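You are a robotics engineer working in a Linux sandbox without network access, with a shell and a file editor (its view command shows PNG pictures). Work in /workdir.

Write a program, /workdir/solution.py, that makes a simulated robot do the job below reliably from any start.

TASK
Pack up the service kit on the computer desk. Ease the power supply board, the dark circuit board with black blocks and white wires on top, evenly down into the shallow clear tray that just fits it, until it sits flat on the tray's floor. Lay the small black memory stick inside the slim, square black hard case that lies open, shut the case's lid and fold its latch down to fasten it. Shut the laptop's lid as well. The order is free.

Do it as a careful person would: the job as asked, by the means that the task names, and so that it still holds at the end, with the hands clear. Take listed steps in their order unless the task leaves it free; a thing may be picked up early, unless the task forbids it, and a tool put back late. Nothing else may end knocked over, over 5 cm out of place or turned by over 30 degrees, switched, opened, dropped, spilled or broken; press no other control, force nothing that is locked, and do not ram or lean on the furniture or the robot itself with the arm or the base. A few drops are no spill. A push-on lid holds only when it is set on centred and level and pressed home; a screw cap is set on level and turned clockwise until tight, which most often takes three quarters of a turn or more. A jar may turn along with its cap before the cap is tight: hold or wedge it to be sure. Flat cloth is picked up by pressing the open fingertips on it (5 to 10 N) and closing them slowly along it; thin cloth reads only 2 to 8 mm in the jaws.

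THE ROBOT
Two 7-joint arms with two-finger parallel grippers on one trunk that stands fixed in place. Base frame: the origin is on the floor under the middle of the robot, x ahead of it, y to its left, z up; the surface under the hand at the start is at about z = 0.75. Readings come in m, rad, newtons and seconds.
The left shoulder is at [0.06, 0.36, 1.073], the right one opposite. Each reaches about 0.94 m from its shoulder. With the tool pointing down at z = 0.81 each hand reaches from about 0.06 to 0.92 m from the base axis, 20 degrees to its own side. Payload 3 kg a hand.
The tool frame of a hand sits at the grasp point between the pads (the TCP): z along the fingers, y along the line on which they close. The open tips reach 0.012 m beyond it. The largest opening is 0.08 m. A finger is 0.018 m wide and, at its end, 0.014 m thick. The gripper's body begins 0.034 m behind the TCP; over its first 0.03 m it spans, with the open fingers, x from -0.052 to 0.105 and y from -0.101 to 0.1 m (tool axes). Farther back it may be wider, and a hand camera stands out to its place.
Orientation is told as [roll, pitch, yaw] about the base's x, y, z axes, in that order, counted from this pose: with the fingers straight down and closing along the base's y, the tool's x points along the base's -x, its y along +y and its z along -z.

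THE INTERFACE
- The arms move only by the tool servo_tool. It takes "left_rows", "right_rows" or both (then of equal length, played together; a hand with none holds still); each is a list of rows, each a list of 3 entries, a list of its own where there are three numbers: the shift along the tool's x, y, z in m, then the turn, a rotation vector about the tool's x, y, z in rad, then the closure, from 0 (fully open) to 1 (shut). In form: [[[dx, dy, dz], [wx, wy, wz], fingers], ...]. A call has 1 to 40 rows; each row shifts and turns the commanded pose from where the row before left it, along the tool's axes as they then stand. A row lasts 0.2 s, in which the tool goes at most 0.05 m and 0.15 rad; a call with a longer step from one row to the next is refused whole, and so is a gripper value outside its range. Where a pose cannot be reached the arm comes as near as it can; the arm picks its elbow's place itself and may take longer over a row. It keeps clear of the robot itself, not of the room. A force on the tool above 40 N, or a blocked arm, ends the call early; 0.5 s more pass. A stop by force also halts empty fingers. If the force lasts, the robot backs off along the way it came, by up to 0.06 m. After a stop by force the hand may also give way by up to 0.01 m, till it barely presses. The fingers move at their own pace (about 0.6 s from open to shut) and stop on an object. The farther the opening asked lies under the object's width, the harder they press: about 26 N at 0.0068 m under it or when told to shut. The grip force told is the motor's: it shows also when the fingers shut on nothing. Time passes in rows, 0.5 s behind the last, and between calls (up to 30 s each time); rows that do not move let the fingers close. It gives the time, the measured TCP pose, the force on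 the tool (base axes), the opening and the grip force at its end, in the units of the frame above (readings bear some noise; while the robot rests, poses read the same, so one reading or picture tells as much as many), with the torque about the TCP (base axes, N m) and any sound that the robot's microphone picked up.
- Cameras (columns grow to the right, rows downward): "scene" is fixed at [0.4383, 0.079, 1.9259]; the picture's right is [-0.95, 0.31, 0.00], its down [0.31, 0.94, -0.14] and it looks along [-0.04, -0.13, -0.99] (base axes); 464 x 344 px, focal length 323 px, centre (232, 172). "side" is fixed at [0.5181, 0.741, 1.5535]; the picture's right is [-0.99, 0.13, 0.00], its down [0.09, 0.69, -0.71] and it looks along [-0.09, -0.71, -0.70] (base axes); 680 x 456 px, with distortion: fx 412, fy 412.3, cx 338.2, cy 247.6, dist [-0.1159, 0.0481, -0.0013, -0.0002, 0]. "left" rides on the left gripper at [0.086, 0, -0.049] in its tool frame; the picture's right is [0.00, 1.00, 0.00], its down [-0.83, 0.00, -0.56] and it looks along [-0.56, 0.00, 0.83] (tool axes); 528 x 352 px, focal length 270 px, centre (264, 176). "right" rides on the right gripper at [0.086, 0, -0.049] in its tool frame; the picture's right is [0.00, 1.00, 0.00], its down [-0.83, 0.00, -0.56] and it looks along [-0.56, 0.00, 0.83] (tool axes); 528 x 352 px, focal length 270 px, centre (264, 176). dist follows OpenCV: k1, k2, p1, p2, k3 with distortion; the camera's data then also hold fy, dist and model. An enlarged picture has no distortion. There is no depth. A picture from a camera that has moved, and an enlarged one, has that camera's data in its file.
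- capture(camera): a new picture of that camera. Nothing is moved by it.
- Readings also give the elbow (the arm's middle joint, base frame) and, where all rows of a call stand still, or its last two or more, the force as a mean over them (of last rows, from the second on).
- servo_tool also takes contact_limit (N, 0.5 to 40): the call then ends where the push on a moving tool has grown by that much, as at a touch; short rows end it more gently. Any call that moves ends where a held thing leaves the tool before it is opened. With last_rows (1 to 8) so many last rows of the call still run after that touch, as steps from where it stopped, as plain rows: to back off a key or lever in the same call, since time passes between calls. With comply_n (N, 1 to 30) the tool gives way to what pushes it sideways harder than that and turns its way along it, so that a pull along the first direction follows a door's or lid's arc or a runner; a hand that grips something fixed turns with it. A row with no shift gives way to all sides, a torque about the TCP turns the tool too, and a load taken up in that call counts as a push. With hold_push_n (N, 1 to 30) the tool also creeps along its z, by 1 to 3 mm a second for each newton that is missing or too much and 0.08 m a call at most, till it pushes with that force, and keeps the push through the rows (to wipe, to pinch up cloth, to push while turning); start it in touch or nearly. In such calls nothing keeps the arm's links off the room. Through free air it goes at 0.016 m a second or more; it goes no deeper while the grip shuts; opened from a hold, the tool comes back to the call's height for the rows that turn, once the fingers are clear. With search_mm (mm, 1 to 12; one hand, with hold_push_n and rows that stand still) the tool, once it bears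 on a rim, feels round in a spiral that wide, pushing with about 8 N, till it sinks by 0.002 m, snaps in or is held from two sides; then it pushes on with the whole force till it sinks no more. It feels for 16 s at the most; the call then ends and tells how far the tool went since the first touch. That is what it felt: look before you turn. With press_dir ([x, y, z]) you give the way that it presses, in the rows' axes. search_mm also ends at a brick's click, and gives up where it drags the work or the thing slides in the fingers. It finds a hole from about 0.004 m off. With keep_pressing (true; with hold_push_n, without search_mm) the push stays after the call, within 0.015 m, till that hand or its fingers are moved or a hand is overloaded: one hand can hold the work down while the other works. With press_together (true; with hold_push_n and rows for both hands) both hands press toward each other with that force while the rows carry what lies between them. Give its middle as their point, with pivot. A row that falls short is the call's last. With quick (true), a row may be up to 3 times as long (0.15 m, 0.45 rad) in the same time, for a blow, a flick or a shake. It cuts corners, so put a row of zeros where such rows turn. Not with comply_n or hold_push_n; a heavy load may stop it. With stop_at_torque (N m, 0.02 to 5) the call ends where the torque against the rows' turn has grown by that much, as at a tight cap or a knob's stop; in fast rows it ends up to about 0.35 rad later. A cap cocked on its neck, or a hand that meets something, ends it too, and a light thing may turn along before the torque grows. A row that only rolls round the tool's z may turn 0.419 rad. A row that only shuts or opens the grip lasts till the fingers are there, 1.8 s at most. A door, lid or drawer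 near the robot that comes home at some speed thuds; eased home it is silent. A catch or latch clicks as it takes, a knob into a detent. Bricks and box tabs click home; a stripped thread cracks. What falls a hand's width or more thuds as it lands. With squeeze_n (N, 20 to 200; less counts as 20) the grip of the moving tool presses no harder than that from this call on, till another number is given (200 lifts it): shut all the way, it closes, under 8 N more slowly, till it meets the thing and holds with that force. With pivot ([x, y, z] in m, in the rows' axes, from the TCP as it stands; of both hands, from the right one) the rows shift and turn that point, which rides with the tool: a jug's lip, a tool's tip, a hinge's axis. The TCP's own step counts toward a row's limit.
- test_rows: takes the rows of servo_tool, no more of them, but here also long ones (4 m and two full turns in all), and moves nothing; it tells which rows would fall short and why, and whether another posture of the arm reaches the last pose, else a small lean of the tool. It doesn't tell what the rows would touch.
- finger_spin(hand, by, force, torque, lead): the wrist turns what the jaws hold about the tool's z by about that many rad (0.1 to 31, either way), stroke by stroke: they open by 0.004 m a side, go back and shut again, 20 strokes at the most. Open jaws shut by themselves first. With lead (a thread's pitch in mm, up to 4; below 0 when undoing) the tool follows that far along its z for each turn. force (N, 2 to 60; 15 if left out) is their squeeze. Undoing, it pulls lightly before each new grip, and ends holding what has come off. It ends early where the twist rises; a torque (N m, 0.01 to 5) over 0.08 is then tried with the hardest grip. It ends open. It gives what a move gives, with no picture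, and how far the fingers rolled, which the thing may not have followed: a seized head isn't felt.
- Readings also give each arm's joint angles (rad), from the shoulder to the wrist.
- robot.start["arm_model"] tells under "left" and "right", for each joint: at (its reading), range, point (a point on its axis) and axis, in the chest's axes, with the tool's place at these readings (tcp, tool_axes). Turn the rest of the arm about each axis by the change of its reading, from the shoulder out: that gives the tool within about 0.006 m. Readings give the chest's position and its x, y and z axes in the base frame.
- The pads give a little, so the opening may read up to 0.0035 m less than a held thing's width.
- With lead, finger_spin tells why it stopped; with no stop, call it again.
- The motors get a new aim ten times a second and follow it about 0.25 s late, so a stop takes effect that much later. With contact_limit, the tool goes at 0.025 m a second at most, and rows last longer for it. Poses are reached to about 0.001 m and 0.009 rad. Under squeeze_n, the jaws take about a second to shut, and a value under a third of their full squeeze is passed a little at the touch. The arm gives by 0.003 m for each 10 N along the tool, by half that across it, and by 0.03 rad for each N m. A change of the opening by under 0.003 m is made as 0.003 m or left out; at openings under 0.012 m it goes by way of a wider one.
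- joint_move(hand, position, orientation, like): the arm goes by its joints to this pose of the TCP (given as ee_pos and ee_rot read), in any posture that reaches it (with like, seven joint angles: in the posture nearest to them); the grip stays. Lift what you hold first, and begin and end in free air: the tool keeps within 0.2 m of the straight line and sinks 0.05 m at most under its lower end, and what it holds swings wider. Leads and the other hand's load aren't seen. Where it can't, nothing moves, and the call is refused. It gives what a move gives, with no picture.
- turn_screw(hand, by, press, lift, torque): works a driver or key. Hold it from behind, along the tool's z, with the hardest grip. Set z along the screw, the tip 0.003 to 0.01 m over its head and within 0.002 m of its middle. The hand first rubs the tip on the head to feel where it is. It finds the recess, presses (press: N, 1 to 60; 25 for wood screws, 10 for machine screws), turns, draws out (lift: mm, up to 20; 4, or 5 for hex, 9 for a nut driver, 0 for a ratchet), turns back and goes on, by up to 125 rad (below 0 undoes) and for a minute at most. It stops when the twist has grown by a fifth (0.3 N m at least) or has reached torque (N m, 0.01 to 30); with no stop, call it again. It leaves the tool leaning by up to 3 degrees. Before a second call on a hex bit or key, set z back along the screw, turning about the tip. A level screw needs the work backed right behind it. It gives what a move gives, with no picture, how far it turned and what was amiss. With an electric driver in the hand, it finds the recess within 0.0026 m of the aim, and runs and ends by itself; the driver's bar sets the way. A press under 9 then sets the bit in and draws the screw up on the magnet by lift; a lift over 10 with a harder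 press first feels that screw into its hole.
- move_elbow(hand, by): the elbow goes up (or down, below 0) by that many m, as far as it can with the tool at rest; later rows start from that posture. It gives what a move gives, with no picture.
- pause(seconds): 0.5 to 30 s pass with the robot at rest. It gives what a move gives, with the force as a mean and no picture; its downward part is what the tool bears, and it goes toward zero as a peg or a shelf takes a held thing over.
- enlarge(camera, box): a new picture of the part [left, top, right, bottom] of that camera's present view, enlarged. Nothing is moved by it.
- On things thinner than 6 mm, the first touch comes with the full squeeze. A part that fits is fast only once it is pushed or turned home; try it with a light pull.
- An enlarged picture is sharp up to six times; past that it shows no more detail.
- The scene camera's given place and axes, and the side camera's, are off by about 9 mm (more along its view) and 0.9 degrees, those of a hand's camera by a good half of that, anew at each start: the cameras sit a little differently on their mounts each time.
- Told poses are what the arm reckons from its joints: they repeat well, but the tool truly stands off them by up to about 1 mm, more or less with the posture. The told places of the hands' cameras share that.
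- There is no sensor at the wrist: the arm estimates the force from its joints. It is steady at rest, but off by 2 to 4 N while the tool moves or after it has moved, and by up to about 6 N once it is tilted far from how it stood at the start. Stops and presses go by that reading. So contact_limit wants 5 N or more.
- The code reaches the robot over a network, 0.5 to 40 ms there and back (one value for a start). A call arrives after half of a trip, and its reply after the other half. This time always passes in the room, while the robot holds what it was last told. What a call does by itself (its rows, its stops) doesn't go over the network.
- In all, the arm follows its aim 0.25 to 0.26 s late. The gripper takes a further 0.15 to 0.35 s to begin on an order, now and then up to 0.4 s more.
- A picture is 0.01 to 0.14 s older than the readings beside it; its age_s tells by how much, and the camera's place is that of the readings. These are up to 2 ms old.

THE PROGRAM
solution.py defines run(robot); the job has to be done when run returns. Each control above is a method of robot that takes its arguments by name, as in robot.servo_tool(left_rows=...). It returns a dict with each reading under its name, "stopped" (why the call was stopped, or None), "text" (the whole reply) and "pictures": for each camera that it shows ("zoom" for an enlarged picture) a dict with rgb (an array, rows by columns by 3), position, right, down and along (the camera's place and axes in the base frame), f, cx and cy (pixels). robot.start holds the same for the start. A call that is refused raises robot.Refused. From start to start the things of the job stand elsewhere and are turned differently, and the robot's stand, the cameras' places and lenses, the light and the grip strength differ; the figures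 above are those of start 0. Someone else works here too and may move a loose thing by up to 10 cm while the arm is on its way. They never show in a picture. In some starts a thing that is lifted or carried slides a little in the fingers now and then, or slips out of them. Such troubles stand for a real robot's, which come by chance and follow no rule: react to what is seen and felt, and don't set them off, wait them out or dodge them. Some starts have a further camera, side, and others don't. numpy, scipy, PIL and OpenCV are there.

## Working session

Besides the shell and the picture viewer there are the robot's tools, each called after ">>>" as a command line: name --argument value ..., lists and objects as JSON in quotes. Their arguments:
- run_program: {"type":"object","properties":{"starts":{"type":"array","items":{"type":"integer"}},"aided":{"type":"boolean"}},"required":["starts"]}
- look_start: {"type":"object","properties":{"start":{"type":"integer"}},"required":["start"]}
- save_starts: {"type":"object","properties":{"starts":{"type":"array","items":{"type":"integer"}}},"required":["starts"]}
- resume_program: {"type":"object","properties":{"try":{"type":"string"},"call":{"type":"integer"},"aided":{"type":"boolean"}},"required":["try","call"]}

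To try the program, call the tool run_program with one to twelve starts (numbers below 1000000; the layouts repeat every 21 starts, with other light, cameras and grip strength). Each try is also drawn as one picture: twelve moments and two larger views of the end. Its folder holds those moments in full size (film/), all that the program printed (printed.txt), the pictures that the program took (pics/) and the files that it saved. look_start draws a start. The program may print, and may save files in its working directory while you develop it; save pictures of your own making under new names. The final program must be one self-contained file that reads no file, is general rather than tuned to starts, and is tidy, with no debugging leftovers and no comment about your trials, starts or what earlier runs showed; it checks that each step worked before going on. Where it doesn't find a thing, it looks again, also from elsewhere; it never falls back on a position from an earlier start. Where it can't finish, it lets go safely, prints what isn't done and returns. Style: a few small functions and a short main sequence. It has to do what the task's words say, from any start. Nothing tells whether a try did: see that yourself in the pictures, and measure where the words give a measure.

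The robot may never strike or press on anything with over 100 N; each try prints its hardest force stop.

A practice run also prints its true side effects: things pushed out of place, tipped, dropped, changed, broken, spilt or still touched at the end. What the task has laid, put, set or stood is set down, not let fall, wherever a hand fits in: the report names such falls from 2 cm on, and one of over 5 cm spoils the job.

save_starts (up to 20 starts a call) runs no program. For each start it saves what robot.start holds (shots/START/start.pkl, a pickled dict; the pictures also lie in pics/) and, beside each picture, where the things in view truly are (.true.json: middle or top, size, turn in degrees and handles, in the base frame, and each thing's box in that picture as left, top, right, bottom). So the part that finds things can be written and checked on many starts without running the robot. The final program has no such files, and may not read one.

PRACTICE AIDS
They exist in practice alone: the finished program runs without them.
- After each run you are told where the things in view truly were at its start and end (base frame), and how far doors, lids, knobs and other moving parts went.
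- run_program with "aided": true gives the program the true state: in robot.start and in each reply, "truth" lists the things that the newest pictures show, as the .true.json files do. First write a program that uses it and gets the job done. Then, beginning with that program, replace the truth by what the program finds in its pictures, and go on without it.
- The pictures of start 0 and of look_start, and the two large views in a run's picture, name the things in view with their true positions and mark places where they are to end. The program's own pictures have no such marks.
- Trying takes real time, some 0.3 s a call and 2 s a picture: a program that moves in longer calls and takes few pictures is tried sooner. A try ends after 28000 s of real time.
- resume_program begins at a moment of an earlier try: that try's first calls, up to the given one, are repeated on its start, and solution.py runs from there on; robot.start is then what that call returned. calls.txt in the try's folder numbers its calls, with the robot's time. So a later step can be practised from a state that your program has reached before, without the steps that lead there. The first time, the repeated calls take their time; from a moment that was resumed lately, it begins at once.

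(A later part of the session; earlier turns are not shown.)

>>> run_program --starts '[400,401,402,403,404,405,406,407,408,409,410,411]'

```text
start 400: the program ran to its end; ended at 551 s after 415 calls; force stops 0; side effects: none; picture: runs/021_start400/film.png
truly, at the start (base frame, m): power supply board middle [0.42, -0.428, 0.774], turned -161.0 degrees; parts tray top [0.674, -0.29, 0.754], turned -102.0 degrees; memory stick middle [0.471, 0.341, 0.754], turned -75.0 degrees; hard tool wallet middle [0.363, -0.181, 0.761], turned 155.0 degrees; hard tool wallet lid middle [0.323, -0.266, 0.834], turned to 110.0 degrees (shut 0.0, open 110.0); hard tool wallet latch middle [0.311, -0.291, 0.905], turned to 80.0 degrees (shut 0.0, open 80.0); laptop lid middle [0.62, 0.15, 0.887], turned to 101.0 degrees (shut 0.0, open 125.0); sheet of notes middle [0.705, 0.181, 1.334], its own corners [[0.641, 0.286, 1.3], [0.641, 0.076, 1.3], [0.782, 0.076, 1.341], [0.782, 0.286, 1.341]], 92% lying open; black cable pouch middle [0.799, 0.093, 1.178], turned -90.0 degrees; oil bottle middle [0.74, 0.25, 1.176], turned -90.0 degrees; small glue bottle middle [0.72, 0.322, 1.156], turned -90.0 degrees; black box file middle [0.815, -0.015, 1.216], turned -90.0 degrees; cream box middle [0.78, 0.11, 0.981], turned -90.0 degrees; lacquer can middle [0.725, 0.032, 1.449], turned -140.0 degrees; small speaker middle [0.81, -0.014, 1.021], turned -90.0 degrees; washer tin middle [0.74, 0.29, 0.976], turned -90.0 degrees
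truly, at the end (base frame, m): power supply board middle [0.643, -0.29, 0.778], turned -103.0 degrees; parts tray top [0.645, -0.291, 0.754], turned -102.0 degrees; memory stick middle [0.364, -0.178, 0.758], turned 155.0 degrees; hard tool wallet middle [0.361, -0.184, 0.761], turned 155.0 degrees; hard tool wallet lid middle [0.361, -0.186, 0.776], turned to -0.0 degrees (shut 0.0, open 110.0); hard tool wallet latch middle [0.391, -0.122, 0.768], turned to 0.1 degrees (shut 0.0, open 80.0); laptop lid middle [0.485, 0.15, 0.775], turned to -0.0 degrees (shut 0.0, open 125.0); small glue bottle middle [0.72, 0.322, 1.156], turned -90.0 degrees; white mains lead hank middle [0.636, 0.47, 0.894], turned -90.0 degrees; oil bottle middle [0.74, 0.25, 1.176], turned -90.0 degrees; yellow ruler middle [0.396, 0.375, 0.751], turned -80.0 degrees; black mains lead hank middle [0.673, 0.47, 0.894], turned -90.0 degrees; black socket driver middle [0.46, 0.532, 0.744], turned -90.0 degrees; grey screwdriver middle [0.413, 0.576, 0.732], turned -30.0 degrees; sheet of notes middle [0.705, 0.181, 1.334], its own corners [[0.641, 0.286, 1.3], [0.641, 0.076, 1.3], [0.782, 0.076, 1.341], [0.782, 0.286, 1.341]], 92% lying open; short red screwdriver middle [0.507, 0.488, 0.739], turned 120.0 degrees
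truly, parts that move: hard tool wallet lid turns from 0 (shut) to 110 (open) degrees: 110 at the start, -0 to 110 on the way, -0 at the end; hard tool wallet latch turns from 0 (shut) to 80 (open) degrees: 80 at the start, 0.1 to 80 on the way, 0.1 at the end; laptop lid turns from 0 (shut) to 125 (open) degrees: 101 at the start, -0 to 101 on the way, -0 at the end; laptop power button slides from 0 (shut) to 2 (open) mm: -0 at the start, -0 to 0.2 on the way, 0.2 at the end

start 401: the program ran to its end; ended at 486 s after 346 calls; force stops 0; side effects: none; picture: runs/021_start401/film.png
truly, at the start (base frame, m): power supply board middle [0.512, -0.443, 0.774], turned 125.0 degrees; parts tray top [0.688, -0.528, 0.754], turned -112.0 degrees; memory stick middle [0.431, 0.376, 0.754], turned -12.0 degrees; hard tool wallet middle [0.535, -0.226, 0.761], turned 9.0 degrees; hard tool wallet lid middle [0.521, -0.133, 0.834], turned to 110.0 degrees (shut 0.0, open 110.0); hard tool wallet latch middle [0.517, -0.106, 0.905], turned to 80.0 degrees (shut 0.0, open 80.0); laptop lid middle [0.67, 0.1, 0.887], turned to 101.0 degrees (shut 0.0, open 125.0); oil bottle middle [0.79, 0.2, 1.176], turned -90.0 degrees; small glue bottle middle [0.77, 0.272, 1.156], turned -90.0 degrees; sheet of notes middle [0.755, 0.131, 1.334], its own corners [[0.691, 0.236, 1.3], [0.691, 0.026, 1.3], [0.832, 0.026, 1.341], [0.832, 0.236, 1.341]], 92% lying open; black cable pouch middle [0.848, 0.043, 1.178], turned -90.0 degrees; washer tin middle [0.79, 0.24, 0.976], turned -90.0 degrees; cream box middle [0.83, 0.06, 0.981], turned -90.0 degrees; black box file middle [0.865, -0.065, 1.216], turned -90.0 degrees; small speaker middle [0.86, -0.064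, 1.021], turned -90.0 degrees; lacquer can middle [0.775, -0.018, 1.449], turned -140.0 degrees
truly, at the end (base frame, m): power supply board middle [0.688, -0.529, 0.778], turned -112.0 degrees; parts tray top [0.688, -0.528, 0.754], turned -112.0 degrees; memory stick middle [0.54, -0.236, 0.758], turned -142.0 degrees; hard tool wallet middle [0.535, -0.222, 0.761], turned 8.0 degrees; hard tool wallet lid middle [0.534, -0.22, 0.776], turned to -0.0 degrees (shut 0.0, open 110.0); hard tool wallet latch middle [0.545, -0.291, 0.768], turned to 0.1 degrees (shut 0.0, open 80.0); laptop lid middle [0.534, 0.1, 0.775], turned to -0.0 degrees (shut 0.0, open 125.0); red screwdriver middle [0.415, 0.57, 0.747], turned -90.0 degrees; long red screwdriver middle [0.462, 0.57, 0.734], turned -60.0 degrees; grey screwdriver middle [0.463, 0.526, 0.732], turned -30.0 degrees; yellow ruler middle [0.445, 0.328, 0.751], turned -80.0 degrees; small glue bottle middle [0.77, 0.272, 1.156], turned -90.0 degrees; white mains lead hank middle [0.686, 0.42, 0.894], turned -90.0 degrees; small white cap middle [0.455, 0.288, 0.757], turned -90.0 degrees; black socket driver middle [0.509, 0.482, 0.744], turned -90.0 degrees; short black lead middle [0.458, 0.465, 0.749], turned -90.0 degrees
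truly, parts that move: hard tool wallet lid turns from 0 (shut) to 110 (open) degrees: 110 at the start, -0 to 110 on the way, -0 at the end; hard tool wallet latch turns from 0 (shut) to 80 (open) degrees: 80 at the start, 0.1 to 80 on the way, 0.1 at the end; laptop lid turns from 0 (shut) to 125 (open) degrees: 101 at the start, -0 to 101 on the way, -0 at the end; laptop power button slides from 0 (shut) to 2 (open) mm: -0 at the start, -0 to 0.2 on the way, 0.2 at the end

start 402: the program ran to its end; ended at 518 s after 407 calls; force stops 0; side effects: none; picture: runs/021_start402/film.png
truly, at the start (base frame, m): power supply board middle [0.653, -0.424, 0.774], turned 9.0 degrees; parts tray top [0.78, -0.203, 0.754], turned 40.0 degrees; memory stick middle [0.566, 0.436, 0.754], turned -73.0 degrees; hard tool wallet middle [0.555, -0.171, 0.761], turned -95.0 degrees; hard tool wallet lid middle [0.648, -0.179, 0.834], turned to 110.0 degrees (shut 0.0, open 110.0); hard tool wallet latch middle [0.676, -0.181, 0.905], turned to 80.0 degrees (shut 0.0, open 80.0); laptop lid middle [0.77, 0.15, 0.887], turned to 101.0 degrees (shut 0.0, open 125.0); sheet of notes middle [0.855, 0.181, 1.334], its own corners [[0.791, 0.286, 1.3], [0.791, 0.076, 1.3], [0.932, 0.076, 1.341], [0.932, 0.286, 1.341]], 92% lying open; black cable pouch middle [0.948, 0.093, 1.178], turned -90.0 degrees; lacquer can middle [0.875, 0.032, 1.449], turned -140.0 degrees; black box file middle [0.965, -0.015, 1.216], turned -90.0 degrees
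truly, at the end (base frame, m): power supply board middle [0.78, -0.203, 0.778], turned 40.0 degrees; parts tray top [0.78, -0.203, 0.754], turned 40.0 degrees; memory stick middle [0.552, -0.172, 0.758], turned -94.0 degrees; hard tool wallet middle [0.559, -0.172, 0.761], turned -95.0 degrees; hard tool wallet lid middle [0.561, -0.172, 0.776], turned to -0.0 degrees (shut 0.0, open 110.0); hard tool wallet latch middle [0.491, -0.166, 0.768], turned to 0.1 degrees (shut 0.0, open 80.0); laptop lid middle [0.634, 0.15, 0.775], turned to -0.0 degrees (shut 0.0, open 125.0)
truly, parts that move: hard tool wallet lid turns from 0 (shut) to 110 (open) degrees: 110 at the start, -0 to 110 on the way, -0 at the end; hard tool wallet latch turns from 0 (shut) to 80 (open) degrees: 80 at the start, 0.1 to 80 on the way, 0.1 at the end; laptop lid turns from 0 (shut) to 125 (open) degrees: 101 at the start, -0 to 101 on the way, -0 at the end; laptop power button slides from 0 (shut) to 2 (open) mm: -0 at the start, -0 to 0.2 on the way, 0.2 at the end
stow_stick: the stick is no longer where it was

start 403: the program ran to its end; ended at 456 s after 356 calls; force stops 0; side effects: none; picture: runs/021_start403/film.png
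truly, at the start (base frame, m): power supply board middle [0.479, -0.334, 0.774], turned 53.0 degrees; parts tray top [0.697, -0.389, 0.754], turned -110.0 degrees; memory stick middle [0.436, 0.422, 0.754], turned -85.0 degrees; hard tool wallet middle [0.437, -0.151, 0.761], turned 177.0 degrees; hard tool wallet lid middle [0.433, -0.245, 0.834], turned to 110.0 degrees (shut 0.0, open 110.0); hard tool wallet latch middle [0.431, -0.272, 0.905], turned to 80.0 degrees (shut 0.0, open 80.0); laptop lid middle [0.67, 0.15, 0.887], turned to 101.0 degrees (shut 0.0, open 125.0); sheet of notes middle [0.755, 0.181, 1.334], its own corners [[0.691, 0.286, 1.3], [0.691, 0.076, 1.3], [0.832, 0.076, 1.341], [0.832, 0.286, 1.341]], 92% lying open; black cable pouch middle [0.848, 0.093, 1.178], turned -90.0 degrees; oil bottle middle [0.79, 0.25, 1.176], turned -90.0 degrees; small glue bottle middle [0.77, 0.322, 1.156], turned -90.0 degrees; black box file middle [0.865, -0.015, 1.216], turned -90.0 degrees; lacquer can middle [0.775, 0.032, 1.449], turned -140.0 degrees; flux remover can middle [0.871, 0.141, 1.431], turned -130.0 degrees; cream box middle [0.83, 0.11, 0.981], turned -90.0 degrees; small speaker middle [0.86, -0.014, 1.021], turned -90.0 degrees
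truly, at the end (base frame, m): power supply board middle [0.696, -0.389, 0.778], turned 70.0 degrees; parts tray top [0.697, -0.389, 0.754], turned -110.0 degrees; memory stick middle [0.438, -0.146, 0.758], turned 178.0 degrees; hard tool wallet middle [0.438, -0.154, 0.761], turned 177.0 degrees; hard tool wallet lid middle [0.437, -0.156, 0.776], turned to -0.0 degrees (shut 0.0, open 110.0); hard tool wallet latch middle [0.441, -0.085, 0.768], turned to 0.1 degrees (shut 0.0, open 80.0); laptop lid middle [0.534, 0.15, 0.775], turned to -0.0 degrees (shut 0.0, open 125.0); small white cap middle [0.455, 0.338, 0.757], turned -90.0 degrees; yellow ruler middle [0.445, 0.378, 0.751], turned -80.0 degrees; white mains lead hank middle [0.686, 0.47, 0.894], turned -90.0 degrees; grey screwdriver middle [0.463, 0.576, 0.732], turned -30.0 degrees
truly, parts that move: hard tool wallet lid turns from 0 (shut) to 110 (open) degrees: 110 at the start, -0 to 110 on the way, -0 at the end; hard tool wallet latch turns from 0 (shut) to 80 (open) degrees: 80 at the start, 0.1 to 80 on the way, 0.1 at the end; laptop lid turns from 0 (shut) to 125 (open) degrees: 101 at the start, -0 to 101 on the way, -0 at the end; laptop power button slides from 0 (shut) to 2 (open) mm: -0 at the start, -0 to 0.2 on the way, 0.2 at the end

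start 404: the program ran to its end; ended at 582 s after 453 calls; force stops 0; side effects: none; picture: runs/021_start404/film.png
truly, at the start (base frame, m): power supply board middle [0.622, -0.578, 0.774], turned 172.0 degrees; parts tray top [0.83, -0.284, 0.754], turned 145.0 degrees; memory stick middle [0.519, 0.103, 0.754], turned 157.0 degrees; hard tool wallet middle [0.596, -0.364, 0.761], turned 129.0 degrees; hard tool wallet lid middle [0.523, -0.422, 0.834], turned to 110.0 degrees (shut 0.0, open 110.0); hard tool wallet latch middle [0.502, -0.439, 0.905], turned to 80.0 degrees (shut 0.0, open 80.0); laptop lid middle [0.82, 0.05, 0.887], turned to 101.0 degrees (shut 0.0, open 125.0)
truly, at the end (base frame, m): power supply board middle [0.83, -0.283, 0.778], turned 145.0 degrees; parts tray top [0.83, -0.284, 0.754], turned 145.0 degrees; memory stick middle [0.597, -0.362, 0.758], turned -82.0 degrees; hard tool wallet middle [0.593, -0.367, 0.761], turned 128.0 degrees; hard tool wallet lid middle [0.591, -0.368, 0.776], turned to -0.0 degrees (shut 0.0, open 110.0); hard tool wallet latch middle [0.647, -0.324, 0.768], turned to 0.0 degrees (shut 0.0, open 80.0); laptop lid middle [0.684, 0.05, 0.775], turned to -0.0 degrees (shut 0.0, open 125.0)
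truly, parts that move: hard tool wallet lid turns from 0 (shut) to 110 (open) degrees: 110 at the start, -0 to 110 on the way, -0 at the end; hard tool wallet latch turns from 0 (shut) to 80 (open) degrees: 80 at the start, 0 to 80 on the way, 0 at the end; laptop lid turns from 0 (shut) to 125 (open) degrees: 101 at the start, -0 to 101 on the way, -0 at the end; laptop power button slides from 0 (shut) to 2 (open) mm: -0 at the start, -0 to 0.2 on the way, 0.2 at the end
stow_stick: the stick is no longer where it was

start 405: the program ran to its end; ended at 496 s after 370 calls; force stops 0; side effects: none; picture: runs/021_start405/film.png
truly, at the start (base frame, m): power supply board middle [0.412, -0.405, 0.774], turned 36.0 degrees; parts tray top [0.66, -0.337, 0.754], turned -120.0 degrees; memory stick middle [0.521, 0.342, 0.754], turned -75.0 degrees; hard tool wallet middle [0.521, -0.14, 0.761], turned -151.0 degrees; hard tool wallet lid middle [0.566, -0.222, 0.834], turned to 110.0 degrees (shut 0.0, open 110.0); hard tool wallet latch middle [0.58, -0.246, 0.905], turned to 80.0 degrees (shut 0.0, open 80.0); laptop lid middle [0.67, 0.15, 0.887], turned to 101.0 degrees (shut 0.0, open 125.0); sheet of notes middle [0.755, 0.181, 1.334], its own corners [[0.691, 0.286, 1.3], [0.691, 0.076, 1.3], [0.832, 0.076, 1.341], [0.832, 0.286, 1.341]], 92% lying open; black cable pouch middle [0.848, 0.093, 1.178], turned -90.0 degrees; laptop middle [0.544, 0.15, 0.761], turned -90.0 degrees; cream box middle [0.83, 0.11, 0.981], turned -90.0 degrees; washer tin middle [0.79, 0.29, 0.976], turned -90.0 degrees; laptop power button middle [0.63, 0.005, 0.77], slid to -0.0 (shut 0.0, open 0.002); black box file middle [0.865, -0.015, 1.216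], turned -90.0 degrees; small speaker middle [0.86, -0.014, 1.021], turned -90.0 degrees; lacquer can middle [0.775, 0.032, 1.449], turned -140.0 degrees
truly, at the end (base frame, m): power supply board middle [0.659, -0.337, 0.778], turned 60.0 degrees; parts tray top [0.66, -0.337, 0.754], turned -120.0 degrees; memory stick middle [0.522, -0.14, 0.758], turned -151.0 degrees; hard tool wallet middle [0.524, -0.144, 0.761], turned -151.0 degrees; hard tool wallet lid middle [0.525, -0.146, 0.776], turned to -0.0 degrees (shut 0.0, open 110.0); hard tool wallet latch middle [0.491, -0.084, 0.768], turned to 0.0 degrees (shut 0.0, open 80.0); laptop lid middle [0.534, 0.15, 0.775], turned to -0.0 degrees (shut 0.0, open 125.0); small white cap middle [0.455, 0.338, 0.757], turned -90.0 degrees; yellow ruler middle [0.445, 0.378, 0.751], turned -80.0 degrees; white mains lead hank middle [0.686, 0.47, 0.894], turned -90.0 degrees
truly, parts that move: hard tool wallet lid turns from 0 (shut) to 110 (open) degrees: 110 at the start, -0 to 110 on the way, -0 at the end; hard tool wallet latch turns from 0 (shut) to 80 (open) degrees: 80 at the start, 0 to 80 on the way, 0 at the end; laptop lid turns from 0 (shut) to 125 (open) degrees: 101 at the start, -0 to 101 on the way, -0 at the end; laptop power button slides from 0 (shut) to 2 (open) mm: -0 at the start, -0 to 0.2 on the way, 0.2 at the end

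start 406: the program ran to its end; ended at 572 s after 429 calls; force stops 0; side effects: none; picture: runs/021_start406/film.png
truly, at the start (base frame, m): power supply board middle [0.459, -0.478, 0.774], turned -111.0 degrees; parts tray top [0.733, -0.466, 0.754], turned -123.0 degrees; memory stick middle [0.47, 0.38, 0.754], turned 149.0 degrees; hard tool wallet middle [0.73, -0.241, 0.761], turned -107.0 degrees; hard tool wallet lid middle [0.82, -0.267, 0.834], turned to 110.0 degrees (shut 0.0, open 110.0); hard tool wallet latch middle [0.846, -0.275, 0.905], turned to 80.0 degrees (shut 0.0, open 80.0); laptop lid middle [0.72, 0.1, 0.887], turned to 101.0 degrees (shut 0.0, open 125.0); sheet of notes middle [0.805, 0.131, 1.334], its own corners [[0.741, 0.236, 1.3], [0.741, 0.026, 1.3], [0.882, 0.026, 1.341], [0.882, 0.236, 1.341]], 92% lying open; oil bottle middle [0.84, 0.2, 1.176], turned -90.0 degrees; small glue bottle middle [0.82, 0.272, 1.156], turned -90.0 degrees; black cable pouch middle [0.898, 0.043, 1.178], turned -90.0 degrees; laptop middle [0.594, 0.1, 0.761], turned -90.0 degrees; washer tin middle [0.84, 0.24, 0.976], turned -90.0 degrees; cream box middle [0.88, 0.06, 0.981], turned -90.0 degrees
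truly, at the end (base frame, m): power supply board middle [0.733, -0.466, 0.778], turned -124.0 degrees; parts tray top [0.733, -0.466, 0.754], turned -123.0 degrees; memory stick middle [0.731, -0.24, 0.758], turned 73.0 degrees; hard tool wallet middle [0.736, -0.242, 0.761], turned -107.0 degrees; hard tool wallet lid middle [0.738, -0.242, 0.776], turned to -0.0 degrees (shut 0.0, open 110.0); hard tool wallet latch middle [0.67, -0.222, 0.768], turned to 0.0 degrees (shut 0.0, open 80.0); laptop lid middle [0.585, 0.1, 0.775], turned to -0.0 degrees (shut 0.0, open 125.0); red screwdriver middle [0.466, 0.57, 0.747], turned -90.0 degrees; long red screwdriver middle [0.513, 0.57, 0.734], turned -60.0 degrees; grey screwdriver middle [0.513, 0.526, 0.732], turned -30.0 degrees; yellow ruler middle [0.495, 0.328, 0.751], turned -80.0 degrees
truly, parts that move: hard tool wallet lid turns from 0 (shut) to 110 (open) degrees: 110 at the start, -0 to 110 on the way, -0 at the end; hard tool wallet latch turns from 0 (shut) to 80 (open) degrees: 80 at the start, 0 to 80 on the way, 0 at the end; laptop lid turns from 0 (shut) to 125 (open) degrees: 101 at the start, -0 to 101 on the way, -0 at the end; laptop power button slides from 0 (shut) to 2 (open) mm: -0 at the start, -0 to 0.2 on the way, 0.2 at the end

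start 407: the program ran to its end; ended at 581 s after 434 calls; force stops 0; side effects: none; picture: runs/021_start407/film.png
truly, at the start (base frame, m): power supply board middle [0.402, -0.19, 0.774], turned -49.0 degrees; parts tray top [0.476, -0.411, 0.754], turned 124.0 degrees; memory stick middle [0.38, 0.414, 0.754], turned -58.0 degrees; hard tool wallet middle [0.64, -0.194, 0.761], turned -4.0 degrees; hard tool wallet lid middle [0.646, -0.101, 0.834], turned to 110.0 degrees (shut 0.0, open 110.0); hard tool wallet latch middle [0.648, -0.073, 0.905], turned to 80.0 degrees (shut 0.0, open 80.0); laptop lid middle [0.62, 0.15, 0.887], turned to 101.0 degrees (shut 0.0, open 125.0); oil bottle middle [0.74, 0.25, 1.176], turned -90.0 degrees; small glue bottle middle [0.72, 0.322, 1.156], turned -90.0 degrees; sheet of notes middle [0.705, 0.181, 1.334], its own corners [[0.641, 0.286, 1.3], [0.641, 0.076, 1.3], [0.782, 0.076, 1.341], [0.782, 0.286, 1.341]], 92% lying open; black cable pouch middle [0.798, 0.093, 1.178], turned -90.0 degrees; black box file middle [0.815, -0.015, 1.216], turned -90.0 degrees; washer tin middle [0.74, 0.29, 0.976], turned -90.0 degrees; cream box middle [0.78, 0.11, 0.981], turned -90.0 degrees; small speaker middle [0.81, -0.014, 1.021], turned -90.0 degrees; laptop middle [0.494, 0.15, 0.761], turned -90.0 degrees
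truly, at the end (base frame, m): power supply board middle [0.477, -0.409, 0.778], turned -56.0 degrees; parts tray top [0.476, -0.411, 0.754], turned 124.0 degrees; memory stick middle [0.643, -0.185, 0.758], turned -4.0 degrees; hard tool wallet middle [0.642, -0.187, 0.761], turned -4.0 degrees; hard tool wallet lid middle [0.642, -0.185, 0.776], turned to -0.0 degrees (shut 0.0, open 110.0); hard tool wallet latch middle [0.637, -0.256, 0.768], turned to 0.0 degrees (shut 0.0, open 80.0); laptop lid middle [0.485, 0.15, 0.775], turned to -0.0 degrees (shut 0.0, open 125.0); small glue bottle middle [0.72, 0.322, 1.156], turned -90.0 degrees; white mains lead hank middle [0.636, 0.47, 0.894], turned -90.0 degrees; oil bottle middle [0.74, 0.25, 1.176], turned -90.0 degrees; small white cap middle [0.405, 0.338, 0.757], turned -90.0 degrees; yellow ruler middle [0.394, 0.379, 0.751], turned -80.0 degrees; black mains lead hank middle [0.673, 0.47, 0.894], turned -90.0 degrees; clear parts tray middle [0.476, -0.411, 0.762], turned 124.0 degrees; black socket driver middle [0.459, 0.532, 0.744], turned -90.0 degrees; sheet of notes middle [0.705, 0.181, 1.334], its own corners [[0.641, 0.286, 1.3], [0.641, 0.076, 1.3], [0.782, 0.076, 1.341], [0.782, 0.286, 1.341]], 92% lying open
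truly, parts that move: hard tool wallet lid turns from 0 (shut) to 110 (open) degrees: 110 at the start, -0 to 110 on the way, -0 at the end; hard tool wallet latch turns from 0 (shut) to 80 (open) degrees: 80 at the start, 0 to 80 on the way, 0 at the end; laptop lid turns from 0 (shut) to 125 (open) degrees: 101 at the start, -0 to 101 on the way, -0 at the end; laptop power button slides from 0 (shut) to 2 (open) mm: -0 at the start, -0 to 0.2 on the way, 0.2 at the end

start 408: the program ran to its end; ended at 437 s after 331 calls; force stops 0; side effects: none; picture: runs/021_start408/film.png
truly, at the start (base frame, m): power supply board middle [0.516, -0.49, 0.774], turned -124.0 degrees; parts tray top [0.772, -0.217, 0.754], turned 156.0 degrees; memory stick middle [0.425, 0.253, 0.754], turned 3.0 degrees; hard tool wallet middle [0.519, -0.178, 0.761], turned -102.0 degrees; hard tool wallet lid middle [0.611, -0.197, 0.834], turned to 110.0 degrees (shut 0.0, open 110.0); hard tool wallet latch middle [0.637, -0.203, 0.905], turned to 80.0 degrees (shut 0.0, open 80.0); laptop lid middle [0.72, 0.15, 0.887], turned to 101.0 degrees (shut 0.0, open 125.0); sheet of notes middle [0.805, 0.181, 1.334], its own corners [[0.741, 0.286, 1.3], [0.741, 0.076, 1.3], [0.882, 0.076, 1.341], [0.882, 0.286, 1.341]], 92% lying open; black box file middle [0.915, -0.015, 1.216], turned -90.0 degrees; lacquer can middle [0.825, 0.032, 1.449], turned -140.0 degrees; cream box middle [0.88, 0.11, 0.981], turned -90.0 degrees; small speaker middle [0.91, -0.014, 1.021], turned -90.0 degrees; washer tin middle [0.84, 0.29, 0.976], turned -90.0 degrees; flux remover can middle [0.921, 0.141, 1.431], turned -130.0 degrees; tall bottle middle [0.922, -0.019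, 1.468], turned -90.0 degrees; clear parts tray middle [0.772, -0.217, 0.762], turned 156.0 degrees
truly, at the end (base frame, m): power supply board middle [0.773, -0.216, 0.778], turned -24.0 degrees; parts tray top [0.772, -0.217, 0.754], turned 156.0 degrees; memory stick middle [0.509, -0.178, 0.758], turned -73.0 degrees; hard tool wallet middle [0.525, -0.179, 0.761], turned -102.0 degrees; hard tool wallet lid middle [0.527, -0.179, 0.776], turned to -0.0 degrees (shut 0.0, open 110.0); hard tool wallet latch middle [0.458, -0.164, 0.768], turned to 0.0 degrees (shut 0.0, open 80.0); laptop lid middle [0.585, 0.15, 0.775], turned to -0.0 degrees (shut 0.0, open 125.0); small white cap middle [0.505, 0.338, 0.757], turned -90.0 degrees; yellow ruler middle [0.495, 0.378, 0.751], turned -80.0 degrees
truly, parts that move: hard tool wallet lid turns from 0 (shut) to 110 (open) degrees: 110 at the start, -0 to 110 on the way, -0 at the end; hard tool wallet latch turns from 0 (shut) to 80 (open) degrees: 80 at the start, 0 to 80 on the way, 0 at the end; laptop lid turns from 0 (shut) to 125 (open) degrees: 101 at the start, -0 to 101 on the way, -0 at the end; laptop power button slides from 0 (shut) to 2 (open) mm: -0 at the start, -0 to 0.2 on the way, 0.2 at the end

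start 409: the program ran to its end; ended at 552 s after 417 calls; force stops 0; side effects: none; picture: runs/021_start409/film.png
truly, at the start (base frame, m): power supply board middle [0.411, -0.372, 0.774], turned -140.0 degrees; parts tray top [0.681, -0.426, 0.754], turned 154.0 degrees; memory stick middle [0.371, 0.203, 0.754], turned -15.0 degrees; hard tool wallet middle [0.612, -0.167, 0.761], turned 21.0 degrees; hard tool wallet lid middle [0.578, -0.079, 0.834], turned to 110.0 degrees (shut 0.0, open 110.0); hard tool wallet latch middle [0.569, -0.054, 0.905], turned to 80.0 degrees (shut 0.0, open 80.0); laptop lid middle [0.67, 0.15, 0.887], turned to 101.0 degrees (shut 0.0, open 125.0); oil bottle middle [0.79, 0.25, 1.176], turned -90.0 degrees; sheet of notes middle [0.755, 0.181, 1.334], its own corners [[0.691, 0.286, 1.3], [0.691, 0.076, 1.3], [0.832, 0.076, 1.341], [0.832, 0.286, 1.341]], 92% lying open; small glue bottle middle [0.77, 0.322, 1.156], turned -90.0 degrees; black cable pouch middle [0.848, 0.093, 1.178], turned -90.0 degrees; washer tin middle [0.79, 0.29, 0.976], turned -90.0 degrees; cream box middle [0.83, 0.11, 0.981], turned -90.0 degrees; black box file middle [0.865, -0.015, 1.216], turned -90.0 degrees; lacquer can middle [0.775, 0.032, 1.449], turned -140.0 degrees; small speaker middle [0.86, -0.014, 1.021], turned -90.0 degrees
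truly, at the end (base frame, m): power supply board middle [0.681, -0.424, 0.778], turned 154.0 degrees; parts tray top [0.681, -0.426, 0.754], turned 154.0 degrees; memory stick middle [0.611, -0.158, 0.758], turned 21.0 degrees; hard tool wallet middle [0.611, -0.162, 0.761], turned 21.0 degrees; hard tool wallet lid middle [0.61, -0.16, 0.776], turned to -0.0 degrees (shut 0.0, open 110.0); hard tool wallet latch middle [0.635, -0.226, 0.768], turned to 0.0 degrees (shut 0.0, open 80.0); laptop lid middle [0.534, 0.15, 0.775], turned to -0.0 degrees (shut 0.0, open 125.0); small glue bottle middle [0.77, 0.322, 1.156], turned -90.0 degrees; small white cap middle [0.455, 0.338, 0.757], turned -90.0 degrees; yellow ruler middle [0.445, 0.378, 0.751], turned -80.0 degrees; white mains lead hank middle [0.686, 0.47, 0.894], turned -90.0 degrees; grey screwdriver middle [0.463, 0.576, 0.732], turned -30.0 degrees
truly, parts that move: hard tool wallet lid turns from 0 (shut) to 110 (open) degrees: 110 at the start, -0 to 110 on the way, -0 at the end; hard tool wallet latch turns from 0 (shut) to 80 (open) degrees: 80 at the start, 0 to 80 on the way, 0 at the end; laptop lid turns from 0 (shut) to 125 (open) degrees: 101 at the start, -0 to 101 on the way, -0 at the end; laptop power button slides from 0 (shut) to 2 (open) mm: -0 at the start, -0 to 0.2 on the way, 0.2 at the end
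stow_stick: the stick is no longer where it was

start 410: the program ran to its end; ended at 448 s after 345 calls; force stops 0; side effects: none; picture: runs/021_start410/film.png
truly, at the start (base frame, m): power supply board middle [0.444, -0.507, 0.774], turned -25.0 degrees; parts tray top [0.658, -0.431, 0.754], turned -67.0 degrees; memory stick middle [0.44, 0.368, 0.754], turned 112.0 degrees; hard tool wallet middle [0.452, -0.329, 0.761], turned -136.0 degrees; hard tool wallet lid middle [0.516, -0.396, 0.834], turned to 110.0 degrees (shut 0.0, open 110.0); hard tool wallet latch middle [0.535, -0.416, 0.905], turned to 80.0 degrees (shut 0.0, open 80.0); laptop lid middle [0.67, 0.1, 0.887], turned to 101.0 degrees (shut 0.0, open 125.0); sheet of notes middle [0.755, 0.131, 1.334], its own corners [[0.691, 0.236, 1.3], [0.691, 0.026, 1.3], [0.832, 0.026, 1.341], [0.832, 0.236, 1.341]], 92% lying open; black cable pouch middle [0.848, 0.043, 1.178], turned -90.0 degrees; oil bottle middle [0.79, 0.2, 1.176], turned -90.0 degrees; cream box middle [0.83, 0.06, 0.981], turned -90.0 degrees; black box file middle [0.865, -0.065, 1.216], turned -90.0 degrees; small glue bottle middle [0.77, 0.272, 1.156], turned -90.0 degrees; small speaker middle [0.86, -0.064, 1.021], turned -90.0 degrees; laptop middle [0.544, 0.1, 0.761], turned -90.0 degrees; laptop power button middle [0.63, -0.045, 0.77], slid to -0.0 (shut 0.0, open 0.002)
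truly, at the end (base frame, m): power supply board middle [0.657, -0.431, 0.778], turned -67.0 degrees; parts tray top [0.658, -0.431, 0.754], turned -67.0 degrees; memory stick middle [0.438, -0.315, 0.758], turned 43.0 degrees; hard tool wallet middle [0.457, -0.334, 0.761], turned -137.0 degrees; hard tool wallet lid middle [0.458, -0.335, 0.776], turned to -0.0 degrees (shut 0.0, open 110.0); hard tool wallet latch middle [0.409, -0.284, 0.768], turned to -0.0 degrees (shut 0.0, open 80.0); laptop lid middle [0.534, 0.1, 0.775], turned to -0.0 degrees (shut 0.0, open 125.0); red screwdriver middle [0.415, 0.57, 0.747], turned -90.0 degrees; long red screwdriver middle [0.462, 0.57, 0.734], turned -60.0 degrees; grey screwdriver middle [0.463, 0.526, 0.732], turned -30.0 degrees; yellow ruler middle [0.444, 0.33, 0.751], turned -80.0 degrees; small glue bottle middle [0.77, 0.272, 1.156], turned -90.0 degrees; small white cap middle [0.455, 0.288, 0.757], turned -90.0 degrees; white mains lead hank middle [0.686, 0.42, 0.894], turned -90.0 degrees; black socket driver middle [0.509, 0.482, 0.744], turned -90.0 degrees; short black lead middle [0.458, 0.465, 0.749], turned -90.0 degrees
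truly, parts that move: hard tool wallet lid turns from 0 (shut) to 110 (open) degrees: 110 at the start, -0 to 110 on the way, -0 at the end; hard tool wallet latch turns from 0 (shut) to 80 (open) degrees: 80 at the start, -0 to 80 on the way, -0 at the end; laptop lid turns from 0 (shut) to 125 (open) degrees: 101 at the start, -0 to 101 on the way, -0 at the end; laptop power button slides from 0 (shut) to 2 (open) mm: -0 at the start, -0 to 0.2 on the way, 0.2 at the end

start 411: the program ran to its end; ended at 440 s after 339 calls; force stops 0; side effects: none; picture: runs/021_start411/film.png
truly, at the start (base frame, m): power supply board middle [0.502, -0.361, 0.774], turned -117.0 degrees; parts tray top [0.704, -0.251, 0.754], turned -103.0 degrees; memory stick middle [0.409, 0.223, 0.754], turned 3.0 degrees; hard tool wallet middle [0.471, -0.162, 0.761], turned 99.0 degrees; hard tool wallet lid middle [0.378, -0.177, 0.834], turned to 110.0 degrees (shut 0.0, open 110.0); hard tool wallet latch middle [0.351, -0.181, 0.905], turned to 80.0 degrees (shut 0.0, open 80.0); laptop lid middle [0.72, 0.15, 0.887], turned to 101.0 degrees (shut 0.0, open 125.0)
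truly, at the end (base frame, m): power supply board middle [0.702, -0.25, 0.778], turned -102.0 degrees; parts tray top [0.704, -0.251, 0.754], turned -103.0 degrees; memory stick middle [0.476, -0.163, 0.758], turned 69.0 degrees; hard tool wallet middle [0.462, -0.162, 0.761], turned 99.0 degrees; hard tool wallet lid middle [0.46, -0.163, 0.776], turned to -0.0 degrees (shut 0.0, open 110.0); hard tool wallet latch middle [0.531, -0.152, 0.768], turned to 0.0 degrees (shut 0.0, open 80.0); laptop lid middle [0.585, 0.15, 0.775], turned to -0.0 degrees (shut 0.0, open 125.0); small white cap middle [0.505, 0.338, 0.757], turned -90.0 degrees; yellow ruler middle [0.495, 0.378, 0.751], turned -80.0 degrees
truly, parts that move: hard tool wallet lid turns from 0 (shut) to 110 (open) degrees: 110 at the start, -0 to 110 on the way, -0 at the end; hard tool wallet latch turns from 0 (shut) to 80 (open) degrees: 80 at the start, 0 to 80 on the way, 0 at the end; laptop lid turns from 0 (shut) to 125 (open) degrees: 101 at the start, -0 to 101 on the way, -0 at the end; laptop power button slides from 0 (shut) to 2 (open) mm: -0 at the start, -0 to 0.2 on the way, 0.2 at the end
```

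```bash
cd /workdir && ls runs | tail -14 && cmp solution.py solution_021.py && echo same && ls runs/021_start400
```

```text
020_start0
020_start3
021_start400
021_start401
021_start402
021_start403
021_start404
021_start405
021_start406
021_start407
021_start408
021_start409
021_start410
021_start411
same
calls.txt
film
film.png
pics
printed.txt
solution.py
```

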